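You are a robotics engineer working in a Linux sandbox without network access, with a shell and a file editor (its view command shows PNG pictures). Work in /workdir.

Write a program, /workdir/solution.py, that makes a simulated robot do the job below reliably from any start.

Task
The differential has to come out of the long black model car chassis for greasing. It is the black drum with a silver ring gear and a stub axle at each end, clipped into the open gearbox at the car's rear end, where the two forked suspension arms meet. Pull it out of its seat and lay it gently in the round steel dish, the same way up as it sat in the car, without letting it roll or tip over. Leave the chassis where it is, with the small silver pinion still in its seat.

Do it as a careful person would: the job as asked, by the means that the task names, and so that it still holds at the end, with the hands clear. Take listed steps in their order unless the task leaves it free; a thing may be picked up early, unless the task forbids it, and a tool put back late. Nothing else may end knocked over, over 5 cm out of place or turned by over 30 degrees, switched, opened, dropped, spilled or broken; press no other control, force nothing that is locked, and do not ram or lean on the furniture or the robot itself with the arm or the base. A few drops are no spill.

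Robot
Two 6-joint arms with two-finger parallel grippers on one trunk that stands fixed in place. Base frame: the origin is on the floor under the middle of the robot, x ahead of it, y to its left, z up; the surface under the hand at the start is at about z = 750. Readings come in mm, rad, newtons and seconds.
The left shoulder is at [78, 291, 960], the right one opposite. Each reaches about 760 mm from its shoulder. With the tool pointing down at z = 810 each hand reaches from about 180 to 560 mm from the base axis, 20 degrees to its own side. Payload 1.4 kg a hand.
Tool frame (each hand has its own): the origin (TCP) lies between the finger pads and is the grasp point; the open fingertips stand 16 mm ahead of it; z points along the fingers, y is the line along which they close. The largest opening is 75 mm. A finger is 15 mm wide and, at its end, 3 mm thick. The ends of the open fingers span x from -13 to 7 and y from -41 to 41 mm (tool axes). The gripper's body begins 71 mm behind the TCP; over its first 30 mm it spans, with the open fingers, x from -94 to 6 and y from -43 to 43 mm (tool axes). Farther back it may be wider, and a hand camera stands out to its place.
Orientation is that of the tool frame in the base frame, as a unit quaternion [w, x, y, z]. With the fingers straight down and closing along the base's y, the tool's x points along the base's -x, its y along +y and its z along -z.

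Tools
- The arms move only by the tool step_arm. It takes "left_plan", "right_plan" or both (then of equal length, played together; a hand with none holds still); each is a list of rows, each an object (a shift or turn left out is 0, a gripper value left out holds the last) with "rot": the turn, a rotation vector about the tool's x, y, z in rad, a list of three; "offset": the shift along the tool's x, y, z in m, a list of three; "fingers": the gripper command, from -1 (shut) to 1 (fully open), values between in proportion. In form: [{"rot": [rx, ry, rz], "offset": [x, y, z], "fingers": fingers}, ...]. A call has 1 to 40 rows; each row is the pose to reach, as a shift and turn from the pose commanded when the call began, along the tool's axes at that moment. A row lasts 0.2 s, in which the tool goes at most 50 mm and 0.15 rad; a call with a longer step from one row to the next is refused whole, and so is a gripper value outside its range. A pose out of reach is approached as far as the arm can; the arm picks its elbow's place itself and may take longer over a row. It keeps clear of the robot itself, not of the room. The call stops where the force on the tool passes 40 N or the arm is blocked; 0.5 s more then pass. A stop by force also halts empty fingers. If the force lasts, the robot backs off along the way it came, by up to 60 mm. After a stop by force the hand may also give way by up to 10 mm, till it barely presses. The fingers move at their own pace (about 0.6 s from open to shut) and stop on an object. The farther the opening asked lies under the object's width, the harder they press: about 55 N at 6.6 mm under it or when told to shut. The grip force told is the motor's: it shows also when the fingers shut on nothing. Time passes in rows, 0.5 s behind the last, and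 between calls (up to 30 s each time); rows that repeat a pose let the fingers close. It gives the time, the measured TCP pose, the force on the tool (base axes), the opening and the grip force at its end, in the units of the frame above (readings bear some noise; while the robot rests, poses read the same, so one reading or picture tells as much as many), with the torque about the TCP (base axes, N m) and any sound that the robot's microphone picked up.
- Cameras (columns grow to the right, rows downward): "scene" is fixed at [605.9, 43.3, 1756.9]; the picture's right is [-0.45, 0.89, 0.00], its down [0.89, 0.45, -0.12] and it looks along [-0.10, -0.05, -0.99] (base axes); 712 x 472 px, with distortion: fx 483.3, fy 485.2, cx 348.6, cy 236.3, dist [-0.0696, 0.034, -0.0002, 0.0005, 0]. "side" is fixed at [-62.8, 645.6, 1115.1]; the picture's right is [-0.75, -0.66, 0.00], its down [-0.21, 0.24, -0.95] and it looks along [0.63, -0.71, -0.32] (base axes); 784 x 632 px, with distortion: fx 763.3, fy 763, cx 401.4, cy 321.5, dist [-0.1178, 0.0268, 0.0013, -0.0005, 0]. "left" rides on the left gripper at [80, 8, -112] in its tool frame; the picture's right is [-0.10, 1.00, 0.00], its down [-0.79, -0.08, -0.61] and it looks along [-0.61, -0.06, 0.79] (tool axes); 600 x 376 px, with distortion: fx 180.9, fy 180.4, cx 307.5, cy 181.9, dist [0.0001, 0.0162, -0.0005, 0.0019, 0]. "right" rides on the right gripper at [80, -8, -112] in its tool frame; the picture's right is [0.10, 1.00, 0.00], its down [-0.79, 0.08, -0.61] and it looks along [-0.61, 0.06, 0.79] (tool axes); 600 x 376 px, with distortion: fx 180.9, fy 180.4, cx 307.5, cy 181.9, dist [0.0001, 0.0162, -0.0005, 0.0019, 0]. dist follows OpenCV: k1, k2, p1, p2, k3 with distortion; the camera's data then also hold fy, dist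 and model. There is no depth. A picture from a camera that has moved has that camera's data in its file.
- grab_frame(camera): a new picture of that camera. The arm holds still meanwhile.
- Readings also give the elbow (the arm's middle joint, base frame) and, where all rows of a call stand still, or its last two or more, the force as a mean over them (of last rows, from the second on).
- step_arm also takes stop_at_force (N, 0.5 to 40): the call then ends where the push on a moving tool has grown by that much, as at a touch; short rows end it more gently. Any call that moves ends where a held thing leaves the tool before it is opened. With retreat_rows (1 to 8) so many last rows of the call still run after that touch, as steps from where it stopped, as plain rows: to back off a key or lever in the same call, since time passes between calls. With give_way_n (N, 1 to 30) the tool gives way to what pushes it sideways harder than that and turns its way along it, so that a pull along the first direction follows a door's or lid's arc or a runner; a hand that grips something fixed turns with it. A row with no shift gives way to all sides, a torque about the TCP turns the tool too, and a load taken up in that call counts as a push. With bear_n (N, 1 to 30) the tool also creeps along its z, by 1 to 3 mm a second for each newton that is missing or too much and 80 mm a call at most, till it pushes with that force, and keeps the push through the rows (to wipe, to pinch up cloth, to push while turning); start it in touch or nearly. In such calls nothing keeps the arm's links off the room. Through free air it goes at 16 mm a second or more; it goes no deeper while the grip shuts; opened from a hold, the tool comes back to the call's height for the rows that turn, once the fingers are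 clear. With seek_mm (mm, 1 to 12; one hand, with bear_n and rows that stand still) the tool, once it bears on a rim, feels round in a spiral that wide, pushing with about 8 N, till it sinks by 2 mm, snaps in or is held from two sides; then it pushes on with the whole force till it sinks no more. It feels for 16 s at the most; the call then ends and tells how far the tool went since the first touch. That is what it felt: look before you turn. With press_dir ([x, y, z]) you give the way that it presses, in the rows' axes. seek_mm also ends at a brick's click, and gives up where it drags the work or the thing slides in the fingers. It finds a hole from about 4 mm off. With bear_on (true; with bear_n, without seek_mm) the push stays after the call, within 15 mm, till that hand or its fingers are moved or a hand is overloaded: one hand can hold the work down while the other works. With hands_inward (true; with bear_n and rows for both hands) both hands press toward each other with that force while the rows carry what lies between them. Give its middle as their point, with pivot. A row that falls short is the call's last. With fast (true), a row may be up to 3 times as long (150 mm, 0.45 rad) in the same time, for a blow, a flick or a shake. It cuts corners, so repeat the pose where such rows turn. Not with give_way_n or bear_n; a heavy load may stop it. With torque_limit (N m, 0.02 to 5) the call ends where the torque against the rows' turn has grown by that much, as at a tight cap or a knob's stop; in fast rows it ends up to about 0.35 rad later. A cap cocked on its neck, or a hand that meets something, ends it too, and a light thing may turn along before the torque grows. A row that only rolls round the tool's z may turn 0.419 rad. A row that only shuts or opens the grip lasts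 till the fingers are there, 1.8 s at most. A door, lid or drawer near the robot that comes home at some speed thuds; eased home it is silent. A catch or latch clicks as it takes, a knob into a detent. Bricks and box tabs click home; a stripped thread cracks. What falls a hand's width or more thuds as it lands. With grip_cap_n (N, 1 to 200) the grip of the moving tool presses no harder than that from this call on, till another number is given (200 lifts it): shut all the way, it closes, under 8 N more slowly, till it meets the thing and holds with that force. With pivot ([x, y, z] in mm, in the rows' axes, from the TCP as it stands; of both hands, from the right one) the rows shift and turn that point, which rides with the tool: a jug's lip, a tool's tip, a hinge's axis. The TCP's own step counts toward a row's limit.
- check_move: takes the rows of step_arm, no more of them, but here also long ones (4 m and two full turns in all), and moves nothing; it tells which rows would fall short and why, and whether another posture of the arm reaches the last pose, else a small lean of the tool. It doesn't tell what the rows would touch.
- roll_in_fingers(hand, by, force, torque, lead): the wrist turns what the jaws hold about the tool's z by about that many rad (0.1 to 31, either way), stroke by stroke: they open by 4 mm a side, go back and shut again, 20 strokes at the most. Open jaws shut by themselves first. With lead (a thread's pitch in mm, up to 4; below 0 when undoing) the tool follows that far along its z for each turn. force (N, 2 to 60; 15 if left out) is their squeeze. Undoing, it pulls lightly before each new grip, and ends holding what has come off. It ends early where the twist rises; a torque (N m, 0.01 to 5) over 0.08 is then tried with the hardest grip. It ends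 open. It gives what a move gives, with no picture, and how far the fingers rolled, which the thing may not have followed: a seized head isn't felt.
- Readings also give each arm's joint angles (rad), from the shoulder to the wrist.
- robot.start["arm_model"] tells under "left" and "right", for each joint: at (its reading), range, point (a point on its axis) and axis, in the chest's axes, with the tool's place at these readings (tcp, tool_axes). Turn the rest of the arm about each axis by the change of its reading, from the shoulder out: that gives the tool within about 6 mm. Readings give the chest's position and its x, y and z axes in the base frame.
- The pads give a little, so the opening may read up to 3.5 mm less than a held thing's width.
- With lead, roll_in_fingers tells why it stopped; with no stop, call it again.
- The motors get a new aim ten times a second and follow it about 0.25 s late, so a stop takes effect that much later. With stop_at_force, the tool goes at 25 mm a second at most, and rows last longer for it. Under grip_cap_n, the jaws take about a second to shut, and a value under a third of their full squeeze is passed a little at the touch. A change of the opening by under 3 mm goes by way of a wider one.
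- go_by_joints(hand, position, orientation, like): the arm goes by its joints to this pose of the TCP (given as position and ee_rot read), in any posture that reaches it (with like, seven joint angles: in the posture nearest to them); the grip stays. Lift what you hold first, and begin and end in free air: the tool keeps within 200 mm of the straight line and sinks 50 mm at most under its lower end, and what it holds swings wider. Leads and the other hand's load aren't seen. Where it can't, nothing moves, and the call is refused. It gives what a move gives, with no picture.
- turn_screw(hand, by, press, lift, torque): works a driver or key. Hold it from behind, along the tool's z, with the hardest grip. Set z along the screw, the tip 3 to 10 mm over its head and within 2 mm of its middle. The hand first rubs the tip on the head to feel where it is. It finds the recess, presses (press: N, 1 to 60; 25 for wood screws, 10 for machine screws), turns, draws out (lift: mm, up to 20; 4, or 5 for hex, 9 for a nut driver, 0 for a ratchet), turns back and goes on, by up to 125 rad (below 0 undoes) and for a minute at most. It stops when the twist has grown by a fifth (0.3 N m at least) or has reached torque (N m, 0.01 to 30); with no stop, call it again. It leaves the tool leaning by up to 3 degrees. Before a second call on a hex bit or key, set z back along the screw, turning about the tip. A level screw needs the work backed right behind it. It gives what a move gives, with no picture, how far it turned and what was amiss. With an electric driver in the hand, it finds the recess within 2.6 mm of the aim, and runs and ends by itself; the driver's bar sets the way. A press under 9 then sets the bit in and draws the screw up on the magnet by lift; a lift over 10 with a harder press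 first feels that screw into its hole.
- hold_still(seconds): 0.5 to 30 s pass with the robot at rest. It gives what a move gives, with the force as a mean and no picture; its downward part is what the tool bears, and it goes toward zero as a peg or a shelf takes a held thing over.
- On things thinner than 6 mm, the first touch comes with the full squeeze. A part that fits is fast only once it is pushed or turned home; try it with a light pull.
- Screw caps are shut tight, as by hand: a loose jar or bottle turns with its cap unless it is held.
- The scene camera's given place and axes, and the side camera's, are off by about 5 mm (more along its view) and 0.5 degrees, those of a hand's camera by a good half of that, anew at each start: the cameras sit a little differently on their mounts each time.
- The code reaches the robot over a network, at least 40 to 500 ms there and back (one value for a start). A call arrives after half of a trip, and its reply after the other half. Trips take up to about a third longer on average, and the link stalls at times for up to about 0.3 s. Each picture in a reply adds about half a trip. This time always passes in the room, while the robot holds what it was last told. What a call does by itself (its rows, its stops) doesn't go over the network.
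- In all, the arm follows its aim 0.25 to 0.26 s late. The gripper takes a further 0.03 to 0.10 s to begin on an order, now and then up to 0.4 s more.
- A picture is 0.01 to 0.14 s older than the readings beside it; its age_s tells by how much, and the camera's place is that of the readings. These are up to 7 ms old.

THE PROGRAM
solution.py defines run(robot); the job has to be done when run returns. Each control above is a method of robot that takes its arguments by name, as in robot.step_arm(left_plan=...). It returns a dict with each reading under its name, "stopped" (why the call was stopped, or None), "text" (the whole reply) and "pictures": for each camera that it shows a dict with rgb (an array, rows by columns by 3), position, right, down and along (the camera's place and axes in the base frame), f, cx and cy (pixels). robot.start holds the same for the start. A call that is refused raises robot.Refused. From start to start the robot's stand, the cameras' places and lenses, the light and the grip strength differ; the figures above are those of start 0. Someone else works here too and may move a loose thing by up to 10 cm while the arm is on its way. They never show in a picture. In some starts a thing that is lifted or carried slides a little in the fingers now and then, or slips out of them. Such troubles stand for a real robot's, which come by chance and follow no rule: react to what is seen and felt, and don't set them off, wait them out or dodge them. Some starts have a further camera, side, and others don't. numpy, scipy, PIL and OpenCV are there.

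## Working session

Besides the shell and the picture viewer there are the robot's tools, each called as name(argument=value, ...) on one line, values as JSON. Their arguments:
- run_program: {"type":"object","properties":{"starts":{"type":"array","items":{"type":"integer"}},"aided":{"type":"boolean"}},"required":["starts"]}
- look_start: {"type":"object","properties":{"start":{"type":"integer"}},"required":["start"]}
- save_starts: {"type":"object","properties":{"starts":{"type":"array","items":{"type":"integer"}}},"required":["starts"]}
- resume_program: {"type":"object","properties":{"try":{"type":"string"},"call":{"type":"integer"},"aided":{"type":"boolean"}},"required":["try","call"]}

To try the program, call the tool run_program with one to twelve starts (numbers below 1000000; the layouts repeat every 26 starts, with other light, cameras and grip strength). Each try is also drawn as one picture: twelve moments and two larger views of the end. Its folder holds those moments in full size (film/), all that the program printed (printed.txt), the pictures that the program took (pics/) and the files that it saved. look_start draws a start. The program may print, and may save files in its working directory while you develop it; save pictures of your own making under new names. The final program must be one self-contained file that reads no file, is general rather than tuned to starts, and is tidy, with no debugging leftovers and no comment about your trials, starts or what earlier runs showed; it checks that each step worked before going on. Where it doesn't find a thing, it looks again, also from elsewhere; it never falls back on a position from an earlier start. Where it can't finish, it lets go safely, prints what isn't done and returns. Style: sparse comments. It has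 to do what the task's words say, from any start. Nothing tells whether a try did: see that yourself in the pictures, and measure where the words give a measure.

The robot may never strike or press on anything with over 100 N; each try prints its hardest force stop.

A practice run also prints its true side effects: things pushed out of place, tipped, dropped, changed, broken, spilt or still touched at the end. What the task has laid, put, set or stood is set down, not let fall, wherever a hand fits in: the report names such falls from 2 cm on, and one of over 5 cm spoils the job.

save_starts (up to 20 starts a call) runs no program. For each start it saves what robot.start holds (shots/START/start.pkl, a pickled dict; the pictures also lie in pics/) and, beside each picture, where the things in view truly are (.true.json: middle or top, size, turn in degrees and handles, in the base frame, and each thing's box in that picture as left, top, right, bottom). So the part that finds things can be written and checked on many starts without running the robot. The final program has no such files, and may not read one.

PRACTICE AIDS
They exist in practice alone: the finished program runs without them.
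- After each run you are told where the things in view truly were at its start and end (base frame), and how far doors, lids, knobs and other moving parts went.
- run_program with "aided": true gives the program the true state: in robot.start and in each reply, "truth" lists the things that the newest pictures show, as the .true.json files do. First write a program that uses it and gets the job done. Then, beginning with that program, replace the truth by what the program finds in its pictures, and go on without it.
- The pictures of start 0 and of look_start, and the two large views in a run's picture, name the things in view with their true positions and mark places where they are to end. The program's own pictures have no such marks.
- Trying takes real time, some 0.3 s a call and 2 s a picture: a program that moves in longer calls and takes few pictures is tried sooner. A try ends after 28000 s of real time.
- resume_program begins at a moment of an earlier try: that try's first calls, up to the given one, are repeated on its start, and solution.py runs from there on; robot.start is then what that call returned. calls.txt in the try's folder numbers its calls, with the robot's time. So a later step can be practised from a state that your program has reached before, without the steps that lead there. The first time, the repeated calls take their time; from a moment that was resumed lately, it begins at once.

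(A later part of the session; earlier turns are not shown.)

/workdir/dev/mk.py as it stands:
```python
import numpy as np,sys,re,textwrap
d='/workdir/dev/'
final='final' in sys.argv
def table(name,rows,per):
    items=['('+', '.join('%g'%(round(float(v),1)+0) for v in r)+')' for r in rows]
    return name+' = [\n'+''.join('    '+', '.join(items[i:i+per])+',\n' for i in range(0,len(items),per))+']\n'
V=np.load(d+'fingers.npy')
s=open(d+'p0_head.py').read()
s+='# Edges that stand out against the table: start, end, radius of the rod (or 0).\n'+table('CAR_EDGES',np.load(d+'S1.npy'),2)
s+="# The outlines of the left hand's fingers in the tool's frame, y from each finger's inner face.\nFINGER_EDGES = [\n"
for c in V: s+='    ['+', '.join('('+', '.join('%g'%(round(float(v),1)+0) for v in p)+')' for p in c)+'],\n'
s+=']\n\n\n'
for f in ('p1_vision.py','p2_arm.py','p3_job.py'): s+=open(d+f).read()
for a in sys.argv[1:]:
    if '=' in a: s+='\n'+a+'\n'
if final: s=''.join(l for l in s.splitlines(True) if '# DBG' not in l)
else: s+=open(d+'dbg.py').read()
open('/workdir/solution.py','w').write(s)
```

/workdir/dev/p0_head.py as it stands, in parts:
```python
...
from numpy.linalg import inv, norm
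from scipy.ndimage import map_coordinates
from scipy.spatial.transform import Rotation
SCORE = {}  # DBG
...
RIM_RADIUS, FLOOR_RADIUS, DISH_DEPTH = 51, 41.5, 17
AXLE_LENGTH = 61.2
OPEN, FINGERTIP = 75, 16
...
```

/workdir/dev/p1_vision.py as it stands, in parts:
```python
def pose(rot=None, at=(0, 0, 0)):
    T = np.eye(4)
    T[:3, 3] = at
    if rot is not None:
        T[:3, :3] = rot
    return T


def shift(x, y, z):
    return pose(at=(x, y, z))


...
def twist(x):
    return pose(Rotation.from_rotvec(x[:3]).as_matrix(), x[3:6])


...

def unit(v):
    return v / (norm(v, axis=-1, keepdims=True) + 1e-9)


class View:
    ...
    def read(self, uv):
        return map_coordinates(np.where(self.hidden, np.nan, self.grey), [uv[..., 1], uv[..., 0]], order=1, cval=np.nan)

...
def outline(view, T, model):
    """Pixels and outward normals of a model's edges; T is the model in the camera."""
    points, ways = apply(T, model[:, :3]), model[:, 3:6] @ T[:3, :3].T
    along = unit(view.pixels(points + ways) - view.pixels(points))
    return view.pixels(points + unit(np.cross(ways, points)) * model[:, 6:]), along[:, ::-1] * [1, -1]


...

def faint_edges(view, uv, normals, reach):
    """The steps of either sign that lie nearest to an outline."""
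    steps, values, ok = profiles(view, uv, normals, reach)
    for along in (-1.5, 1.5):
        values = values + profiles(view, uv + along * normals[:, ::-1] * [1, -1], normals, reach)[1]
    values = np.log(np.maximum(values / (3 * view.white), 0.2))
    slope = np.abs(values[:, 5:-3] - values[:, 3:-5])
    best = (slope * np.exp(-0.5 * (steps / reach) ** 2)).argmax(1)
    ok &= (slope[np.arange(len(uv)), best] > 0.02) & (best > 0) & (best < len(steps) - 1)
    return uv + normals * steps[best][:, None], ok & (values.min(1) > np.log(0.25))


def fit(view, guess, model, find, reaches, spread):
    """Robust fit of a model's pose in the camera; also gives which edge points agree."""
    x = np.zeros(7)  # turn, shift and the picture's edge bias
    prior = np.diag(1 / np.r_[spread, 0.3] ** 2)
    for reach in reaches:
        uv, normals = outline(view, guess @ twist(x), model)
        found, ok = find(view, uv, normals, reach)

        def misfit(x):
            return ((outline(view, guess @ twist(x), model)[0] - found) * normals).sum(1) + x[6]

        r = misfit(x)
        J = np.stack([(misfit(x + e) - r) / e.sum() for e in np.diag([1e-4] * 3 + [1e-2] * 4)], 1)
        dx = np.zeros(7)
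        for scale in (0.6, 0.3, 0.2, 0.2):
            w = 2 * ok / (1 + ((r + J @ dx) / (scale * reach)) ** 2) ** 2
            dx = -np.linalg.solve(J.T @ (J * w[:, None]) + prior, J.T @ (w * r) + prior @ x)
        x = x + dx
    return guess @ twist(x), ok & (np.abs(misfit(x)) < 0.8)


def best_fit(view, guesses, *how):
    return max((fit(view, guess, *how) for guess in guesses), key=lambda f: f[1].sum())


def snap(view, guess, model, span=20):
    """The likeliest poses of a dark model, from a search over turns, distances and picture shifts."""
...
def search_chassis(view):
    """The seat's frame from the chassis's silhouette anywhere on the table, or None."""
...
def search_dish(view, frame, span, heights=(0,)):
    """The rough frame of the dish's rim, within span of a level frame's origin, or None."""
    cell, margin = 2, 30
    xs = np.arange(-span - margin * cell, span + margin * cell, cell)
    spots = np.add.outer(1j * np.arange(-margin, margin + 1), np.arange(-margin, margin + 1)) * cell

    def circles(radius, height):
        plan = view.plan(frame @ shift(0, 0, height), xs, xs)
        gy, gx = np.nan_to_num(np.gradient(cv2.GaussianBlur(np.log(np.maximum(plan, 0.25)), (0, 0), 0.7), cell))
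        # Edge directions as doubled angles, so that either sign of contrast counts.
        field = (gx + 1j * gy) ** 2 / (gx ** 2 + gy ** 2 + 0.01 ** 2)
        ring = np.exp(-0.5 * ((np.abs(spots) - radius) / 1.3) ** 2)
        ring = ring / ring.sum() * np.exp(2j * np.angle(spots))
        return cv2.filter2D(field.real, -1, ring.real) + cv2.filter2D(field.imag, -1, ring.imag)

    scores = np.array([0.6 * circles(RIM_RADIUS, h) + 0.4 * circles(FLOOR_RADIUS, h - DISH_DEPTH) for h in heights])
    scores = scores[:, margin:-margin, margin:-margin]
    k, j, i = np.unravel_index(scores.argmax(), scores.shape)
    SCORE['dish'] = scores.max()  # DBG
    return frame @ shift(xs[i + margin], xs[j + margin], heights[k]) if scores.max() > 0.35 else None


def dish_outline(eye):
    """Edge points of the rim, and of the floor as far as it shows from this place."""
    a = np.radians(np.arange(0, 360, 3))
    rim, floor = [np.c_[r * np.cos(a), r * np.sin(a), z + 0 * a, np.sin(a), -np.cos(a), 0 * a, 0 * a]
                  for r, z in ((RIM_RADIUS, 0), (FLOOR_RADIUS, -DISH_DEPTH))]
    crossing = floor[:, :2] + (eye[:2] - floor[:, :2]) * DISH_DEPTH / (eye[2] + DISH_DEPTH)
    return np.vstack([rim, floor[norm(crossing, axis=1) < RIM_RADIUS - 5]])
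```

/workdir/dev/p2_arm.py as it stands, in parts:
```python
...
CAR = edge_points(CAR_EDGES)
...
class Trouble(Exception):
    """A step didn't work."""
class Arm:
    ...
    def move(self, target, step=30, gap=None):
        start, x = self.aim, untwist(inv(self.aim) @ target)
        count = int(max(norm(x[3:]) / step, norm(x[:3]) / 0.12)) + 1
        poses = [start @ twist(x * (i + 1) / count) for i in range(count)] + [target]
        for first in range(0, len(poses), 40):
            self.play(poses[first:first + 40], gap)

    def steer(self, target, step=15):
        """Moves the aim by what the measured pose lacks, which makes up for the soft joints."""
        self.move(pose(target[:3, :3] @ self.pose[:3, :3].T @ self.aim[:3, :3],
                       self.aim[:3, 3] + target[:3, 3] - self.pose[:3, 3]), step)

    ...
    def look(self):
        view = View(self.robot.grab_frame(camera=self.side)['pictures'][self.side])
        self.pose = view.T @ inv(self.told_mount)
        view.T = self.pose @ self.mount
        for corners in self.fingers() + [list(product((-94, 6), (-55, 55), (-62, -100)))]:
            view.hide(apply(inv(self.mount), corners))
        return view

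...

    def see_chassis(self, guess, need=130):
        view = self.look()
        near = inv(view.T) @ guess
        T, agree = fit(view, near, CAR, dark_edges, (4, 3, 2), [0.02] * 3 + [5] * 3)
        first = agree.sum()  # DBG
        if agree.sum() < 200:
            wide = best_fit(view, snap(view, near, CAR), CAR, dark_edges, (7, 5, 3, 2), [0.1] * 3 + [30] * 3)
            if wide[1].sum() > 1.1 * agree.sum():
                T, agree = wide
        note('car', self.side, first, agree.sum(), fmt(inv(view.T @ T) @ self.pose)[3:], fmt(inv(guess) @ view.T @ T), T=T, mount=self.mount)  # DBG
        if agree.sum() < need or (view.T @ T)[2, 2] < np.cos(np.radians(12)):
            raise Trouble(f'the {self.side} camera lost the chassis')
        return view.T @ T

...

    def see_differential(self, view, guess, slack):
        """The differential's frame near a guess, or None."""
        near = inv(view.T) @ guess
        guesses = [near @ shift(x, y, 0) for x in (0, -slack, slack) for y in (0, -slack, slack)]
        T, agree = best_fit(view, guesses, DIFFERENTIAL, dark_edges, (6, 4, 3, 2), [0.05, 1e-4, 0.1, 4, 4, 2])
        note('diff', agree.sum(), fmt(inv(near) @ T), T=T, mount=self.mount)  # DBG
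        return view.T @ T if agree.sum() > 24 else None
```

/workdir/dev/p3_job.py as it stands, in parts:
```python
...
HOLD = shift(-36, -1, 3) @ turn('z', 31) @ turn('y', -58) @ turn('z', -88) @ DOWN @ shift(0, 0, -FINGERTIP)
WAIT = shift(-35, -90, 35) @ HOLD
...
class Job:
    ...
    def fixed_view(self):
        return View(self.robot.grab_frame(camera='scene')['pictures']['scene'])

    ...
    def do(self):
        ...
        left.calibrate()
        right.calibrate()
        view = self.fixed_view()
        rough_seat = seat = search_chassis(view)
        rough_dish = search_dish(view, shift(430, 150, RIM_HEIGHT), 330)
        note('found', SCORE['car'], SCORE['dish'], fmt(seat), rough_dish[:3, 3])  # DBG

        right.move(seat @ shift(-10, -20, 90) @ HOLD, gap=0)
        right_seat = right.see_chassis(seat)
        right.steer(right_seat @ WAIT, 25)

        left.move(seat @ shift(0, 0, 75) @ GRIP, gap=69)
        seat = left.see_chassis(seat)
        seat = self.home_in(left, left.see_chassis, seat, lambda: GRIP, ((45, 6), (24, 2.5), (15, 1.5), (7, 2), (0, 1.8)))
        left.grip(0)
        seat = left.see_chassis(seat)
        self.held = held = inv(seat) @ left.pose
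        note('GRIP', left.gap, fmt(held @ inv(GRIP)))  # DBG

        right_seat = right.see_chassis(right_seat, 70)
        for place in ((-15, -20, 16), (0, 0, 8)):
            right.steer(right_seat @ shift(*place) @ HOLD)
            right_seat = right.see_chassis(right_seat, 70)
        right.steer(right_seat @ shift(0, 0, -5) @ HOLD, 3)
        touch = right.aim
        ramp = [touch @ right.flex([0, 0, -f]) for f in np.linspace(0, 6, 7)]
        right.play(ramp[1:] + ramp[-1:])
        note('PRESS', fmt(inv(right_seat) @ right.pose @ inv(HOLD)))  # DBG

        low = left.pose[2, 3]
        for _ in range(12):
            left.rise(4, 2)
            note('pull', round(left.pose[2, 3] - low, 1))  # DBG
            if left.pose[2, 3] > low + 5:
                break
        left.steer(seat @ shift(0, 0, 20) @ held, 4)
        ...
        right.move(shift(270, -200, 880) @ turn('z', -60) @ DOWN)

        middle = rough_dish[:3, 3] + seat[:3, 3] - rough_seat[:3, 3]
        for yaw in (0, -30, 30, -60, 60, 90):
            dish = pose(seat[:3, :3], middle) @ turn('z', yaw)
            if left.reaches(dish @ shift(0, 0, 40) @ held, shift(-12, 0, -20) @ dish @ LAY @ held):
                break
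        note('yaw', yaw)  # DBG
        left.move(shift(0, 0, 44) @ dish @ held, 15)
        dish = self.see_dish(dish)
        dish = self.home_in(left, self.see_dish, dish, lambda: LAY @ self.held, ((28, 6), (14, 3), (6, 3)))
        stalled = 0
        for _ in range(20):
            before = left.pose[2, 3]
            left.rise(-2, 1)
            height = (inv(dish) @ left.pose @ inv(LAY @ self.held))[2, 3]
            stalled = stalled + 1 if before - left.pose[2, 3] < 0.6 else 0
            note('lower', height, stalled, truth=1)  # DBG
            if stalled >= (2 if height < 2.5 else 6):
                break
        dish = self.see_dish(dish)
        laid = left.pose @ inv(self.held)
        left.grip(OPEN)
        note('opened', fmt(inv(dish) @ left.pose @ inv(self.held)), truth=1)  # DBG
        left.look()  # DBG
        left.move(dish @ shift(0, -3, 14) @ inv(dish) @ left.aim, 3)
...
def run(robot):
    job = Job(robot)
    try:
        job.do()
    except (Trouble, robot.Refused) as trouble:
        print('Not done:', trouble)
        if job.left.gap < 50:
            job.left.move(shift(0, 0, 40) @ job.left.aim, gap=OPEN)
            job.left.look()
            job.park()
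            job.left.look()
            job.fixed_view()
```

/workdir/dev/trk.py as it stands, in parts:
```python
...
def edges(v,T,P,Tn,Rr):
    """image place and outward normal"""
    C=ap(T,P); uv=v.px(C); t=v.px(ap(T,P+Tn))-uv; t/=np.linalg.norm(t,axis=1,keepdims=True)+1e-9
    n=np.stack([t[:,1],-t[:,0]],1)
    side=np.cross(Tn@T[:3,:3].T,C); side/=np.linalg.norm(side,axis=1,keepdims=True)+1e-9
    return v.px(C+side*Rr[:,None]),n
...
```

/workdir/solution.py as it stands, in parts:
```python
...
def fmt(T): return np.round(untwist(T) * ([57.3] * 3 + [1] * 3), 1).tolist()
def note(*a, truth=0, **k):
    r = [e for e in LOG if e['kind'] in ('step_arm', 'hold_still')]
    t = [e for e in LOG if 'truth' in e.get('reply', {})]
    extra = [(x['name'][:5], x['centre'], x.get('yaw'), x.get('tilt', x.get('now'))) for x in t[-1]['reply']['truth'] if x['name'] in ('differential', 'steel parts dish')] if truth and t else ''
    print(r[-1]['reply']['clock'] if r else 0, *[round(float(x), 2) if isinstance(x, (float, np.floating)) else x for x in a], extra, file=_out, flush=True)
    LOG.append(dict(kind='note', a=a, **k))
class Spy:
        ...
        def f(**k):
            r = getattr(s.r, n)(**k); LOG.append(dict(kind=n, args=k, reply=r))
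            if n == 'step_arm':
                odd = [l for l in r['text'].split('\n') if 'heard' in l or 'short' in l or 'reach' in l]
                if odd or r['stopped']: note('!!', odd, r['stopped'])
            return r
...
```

View /workdir/dev/a.png

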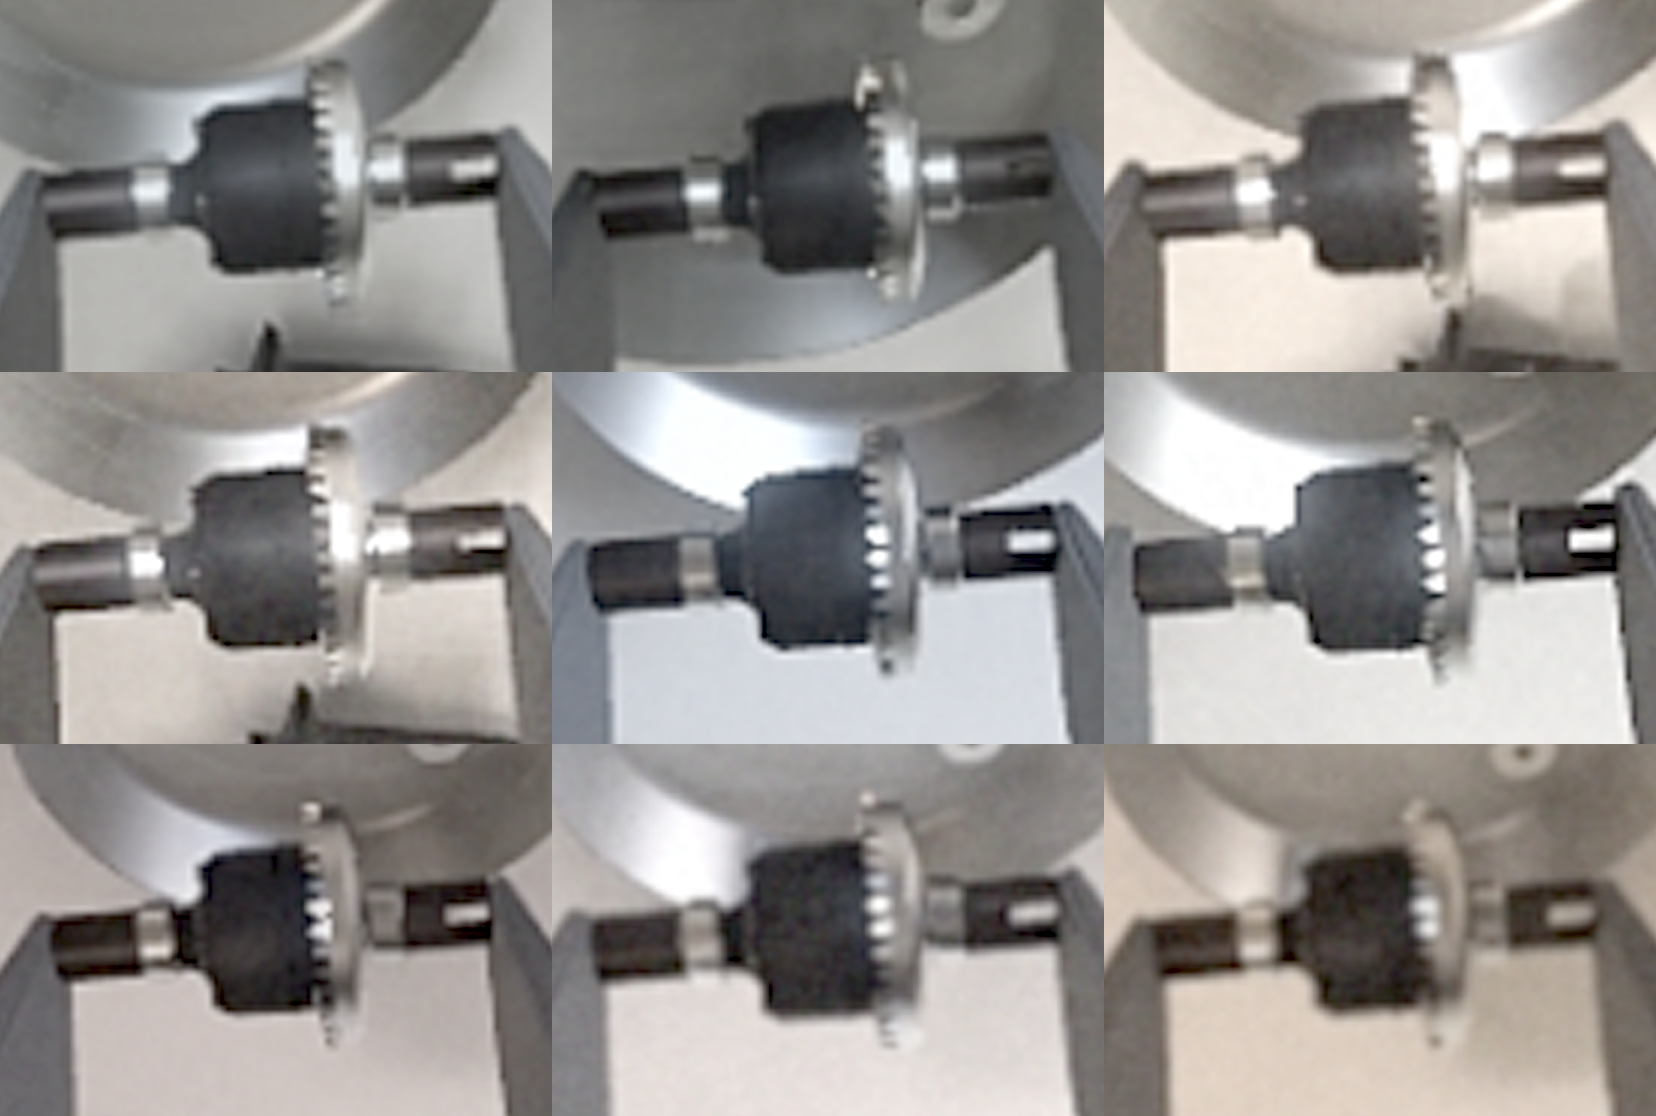

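```bash
cd /workdir/dev; cp p1_vision.py p1_old.py; cp p2_arm.py p2_old.py; cp p3_job.py p3_old.py
python3 - <<'E'
import re
s=open('p1_vision.py').read()
# drop faint_edges, add crisp sweep
i=s.index('def faint_edges'); j=s.index('def fit(')
s=s[:i]+s[j:]
i=s.index('def dish_outline')
s=s[:i]+'''def dish_outline(eye):
    """Edge points of the rim, and of the foot as far as it shows from this place."""
    a = np.radians(np.arange(0, 360, 3))
    rim, foot = [np.c_[r * np.cos(a), r * np.sin(a), z + 0 * a, np.sin(a), -np.cos(a), 0 * a, 0 * a]
                 for r, z in ((RIM_RADIUS, 0), (FOOT_RADIUS, -FOOT_DEPTH))]
    crossing = foot[:, :2] + (eye[:2] - foot[:, :2]) * FOOT_DEPTH / (eye[2] + FOOT_DEPTH)
    return np.vstack([rim, foot[norm(crossing, axis=1) > RIM_RADIUS + 1]])


def crispness(view, uv, normals, reach):
    """How clearly a sharp step of either sign lies at each half pixel along the normals."""
    across = uv[:, None] + normals[:, None] * np.arange(-reach, reach + 0.1, 0.5)[None, :, None]
    along = (normals[:, ::-1] * [1, -1])[:, None]
    values = np.mean([view.read(across + d * along) for d in (-2, -0.7, 0.7, 2)], 0)
    slope = np.nan_to_num(np.gradient(np.log(np.maximum(values / view.white, 0.12)), 0.5, axis=1))
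    return slope ** 2 / (slope ** 2 + 4 * gaussian_filter1d(np.abs(slope), 6) ** 2 + 0.008 ** 2)


def fit_dish(view, guess, reach=30):
    """The rim's frame near a guess, and the share of its outline that lies on sharp edges."""
    near, spread = inv(view.T) @ guess, np.array([0.025, 0.025, 0, 6, 6, 6])
    model = dish_outline(inv(near)[:3, 3])
    random = np.random.default_rng(0)
    swarm, x = random.normal(size=(20000, 6)), np.zeros(6)
    for jitter, blur in ((0.25, 3), (0.12, 2), (0.06, 1), (0.03, 0.5), (0, 0.5)):
        uv, normals = outline(view, near @ twist(x * spread), model)
        moves = [((outline(view, near @ twist((x + e / 10) * spread), model)[0] - uv) * normals).sum(1) * 10
                 for e in np.eye(6)]
        table = gaussian_filter1d(crispness(view, uv, normals, reach), blur)
        cells = np.clip(np.round(2 * ((swarm - x) @ moves + reach)).astype(int), 0, 4 * reach)
        score = table[np.arange(len(uv)), cells].sum(1) / 120
        order = np.argsort(0.002 * (swarm ** 2).sum(1) - score)
        x = swarm[order[0]]
        swarm = np.repeat(swarm[order[:200]], 40, 0) + jitter * random.normal(size=(8000, 6))
    return guess @ twist(x * spread), score[order[0]]
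'''
s=s.replace("if scores.max() > 0.35 else None","if scores.max() > 0.33 else None")
s=s.replace('''def unit(v):''','''def apart(A, B):
    return norm(A[:3, 3] - B[:3, 3])


def unit(v):''')
open('p1_vision.py','w').write(s)

s=open('p0_head.py').read()
s=s.replace("from scipy.ndimage import map_coordinates","from scipy.ndimage import gaussian_filter1d, map_coordinates")
s=s.replace("AXLE_LENGTH = 61.2","FOOT_RADIUS, FOOT_DEPTH = 45, 18.5\nAXLE_LENGTH = 61.2")
open('p0_head.py','w').write(s)

s=open('p2_arm.py').read()
i=s.index('    def see_chassis'); j=s.index('    def see_differential')
s=s[:i]+'''    def find_chassis(self, guess):
        """The seat's frame from high above, where the guess may be some centimetres off."""
        view = self.look()
        near = inv(view.T) @ guess
        T, agree = best_fit(view, [near] + snap(view, near, CAR), CAR, dark_edges, (7, 5, 3, 2), [0.1] * 3 + [30] * 3)
        note('car', self.side, 'wide', agree.sum(), fmt(inv(view.T @ T) @ self.pose)[3:], fmt(inv(near) @ T), T=T, mount=self.mount)  # DBG
        if agree.sum() < 170 or (view.T @ T)[2, 2] < np.cos(np.radians(12)):
            raise Trouble(f'the {self.side} camera does not find the chassis')
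        return view.T @ T

    def see_chassis(self, guess):
        """The seat's frame within a few millimetres of where it was last seen."""
        view = self.look()
        near = inv(view.T) @ guess
        guesses = [near @ shift(*d) for d in np.vstack([np.zeros(3), 4 * np.eye(3), -4 * np.eye(3)])]
        T, agree = best_fit(view, guesses, CAR, dark_edges, (5, 4, 3, 2), [0.012] * 3 + [4] * 3)
        note('car', self.side, 'near', agree.sum(), fmt(inv(view.T @ T) @ self.pose)[3:], fmt(inv(near) @ T), T=T, mount=self.mount)  # DBG
        if agree.sum() < (130 if self.side == 'left' else 80) or apart(T, near) > 10:
            raise Trouble(f'the {self.side} camera has lost the chassis')
        return view.T @ T

    def see_dish(self, view, guess):
        """The rim's frame, turned like the guess, wherever the dish stands in view."""
        guesses = [guess, search_dish(view, guess, 160, range(-24, 25, 6))]
        found, score = max((fit_dish(view, g) for g in guesses if g is not None), key=lambda f: f[1])
        note('dish', SCORE['dish'], score, fmt(inv(found) @ self.pose)[3:], fmt(inv(guess) @ found), T=inv(view.T) @ found, mount=self.mount)  # DBG
        if score < 0.41:
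            raise Trouble(f'the {self.side} camera has lost the dish')
        return pose(guess[:3, :3], found[:3, 3])

'''+s[j:]
open('p2_arm.py','w').write(s)

s=open('p3_job.py').read()
s=s.replace('''        right_seat = right.see_chassis(seat)
        right.steer(right_seat @ WAIT, 25)
''','''        right_seat = right.find_chassis(seat)
        for height in (55, 25):
            right.steer(right_seat @ shift(0, -5, height) @ HOLD)
            right_seat = right.see_chassis(right_seat)
        right.steer(right_seat @ WAIT, 25)
''')
s=s.replace('''        seat = left.see_chassis(seat)
        seat = self.home_in''','''        seat = left.find_chassis(seat)
        seat = self.home_in''')
s=s.replace('''        right_seat = right.see_chassis(right_seat, 70)
        for place''','''        again = search_chassis(self.fixed_view())
        note('again', SCORE['car'], fmt(inv(rough_seat) @ again) if again is not None else None)  # DBG
        for place''').replace("right.see_chassis(right_seat, 70)","right.see_chassis(right_seat)")
s=s.replace('''        note('PRESS', ''','''        right_seat = right.see_chassis(right_seat)
        note('PRESS', ''')
s=s.replace("left.move(shift(0, 0, 44) @ dish @ held, 15)","left.move(shift(0, 0, 42) @ dish @ held, 9)")
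s=s.replace('''        stalled = 0
''','''        stalled, resting = 0, left.aim
''').replace('''            note('lower',''','''            resting = resting if stalled else left.aim
            note('lower',''').replace('''        dish = self.see_dish(dish)
        laid =''','''        left.move(resting, 2)
        dish = self.see_dish(dish)
        laid =''')
s=s.replace("            job.fixed_view()","            job.fixed_view()\n            job.robot.grab_frame(camera='side') if 'side' in robot.start['pictures'] else 0")
s=s.replace("            job.left.move(shift(0, 0, 40)","            job.left.look()\n            job.left.move(shift(0, 0, 40)")
open('p3_job.py','w').write(s)
E
python3 mk.py; python3 -c "import ast;ast.parse(open('/workdir/solution.py').read())"
```

```text
(no output)
```

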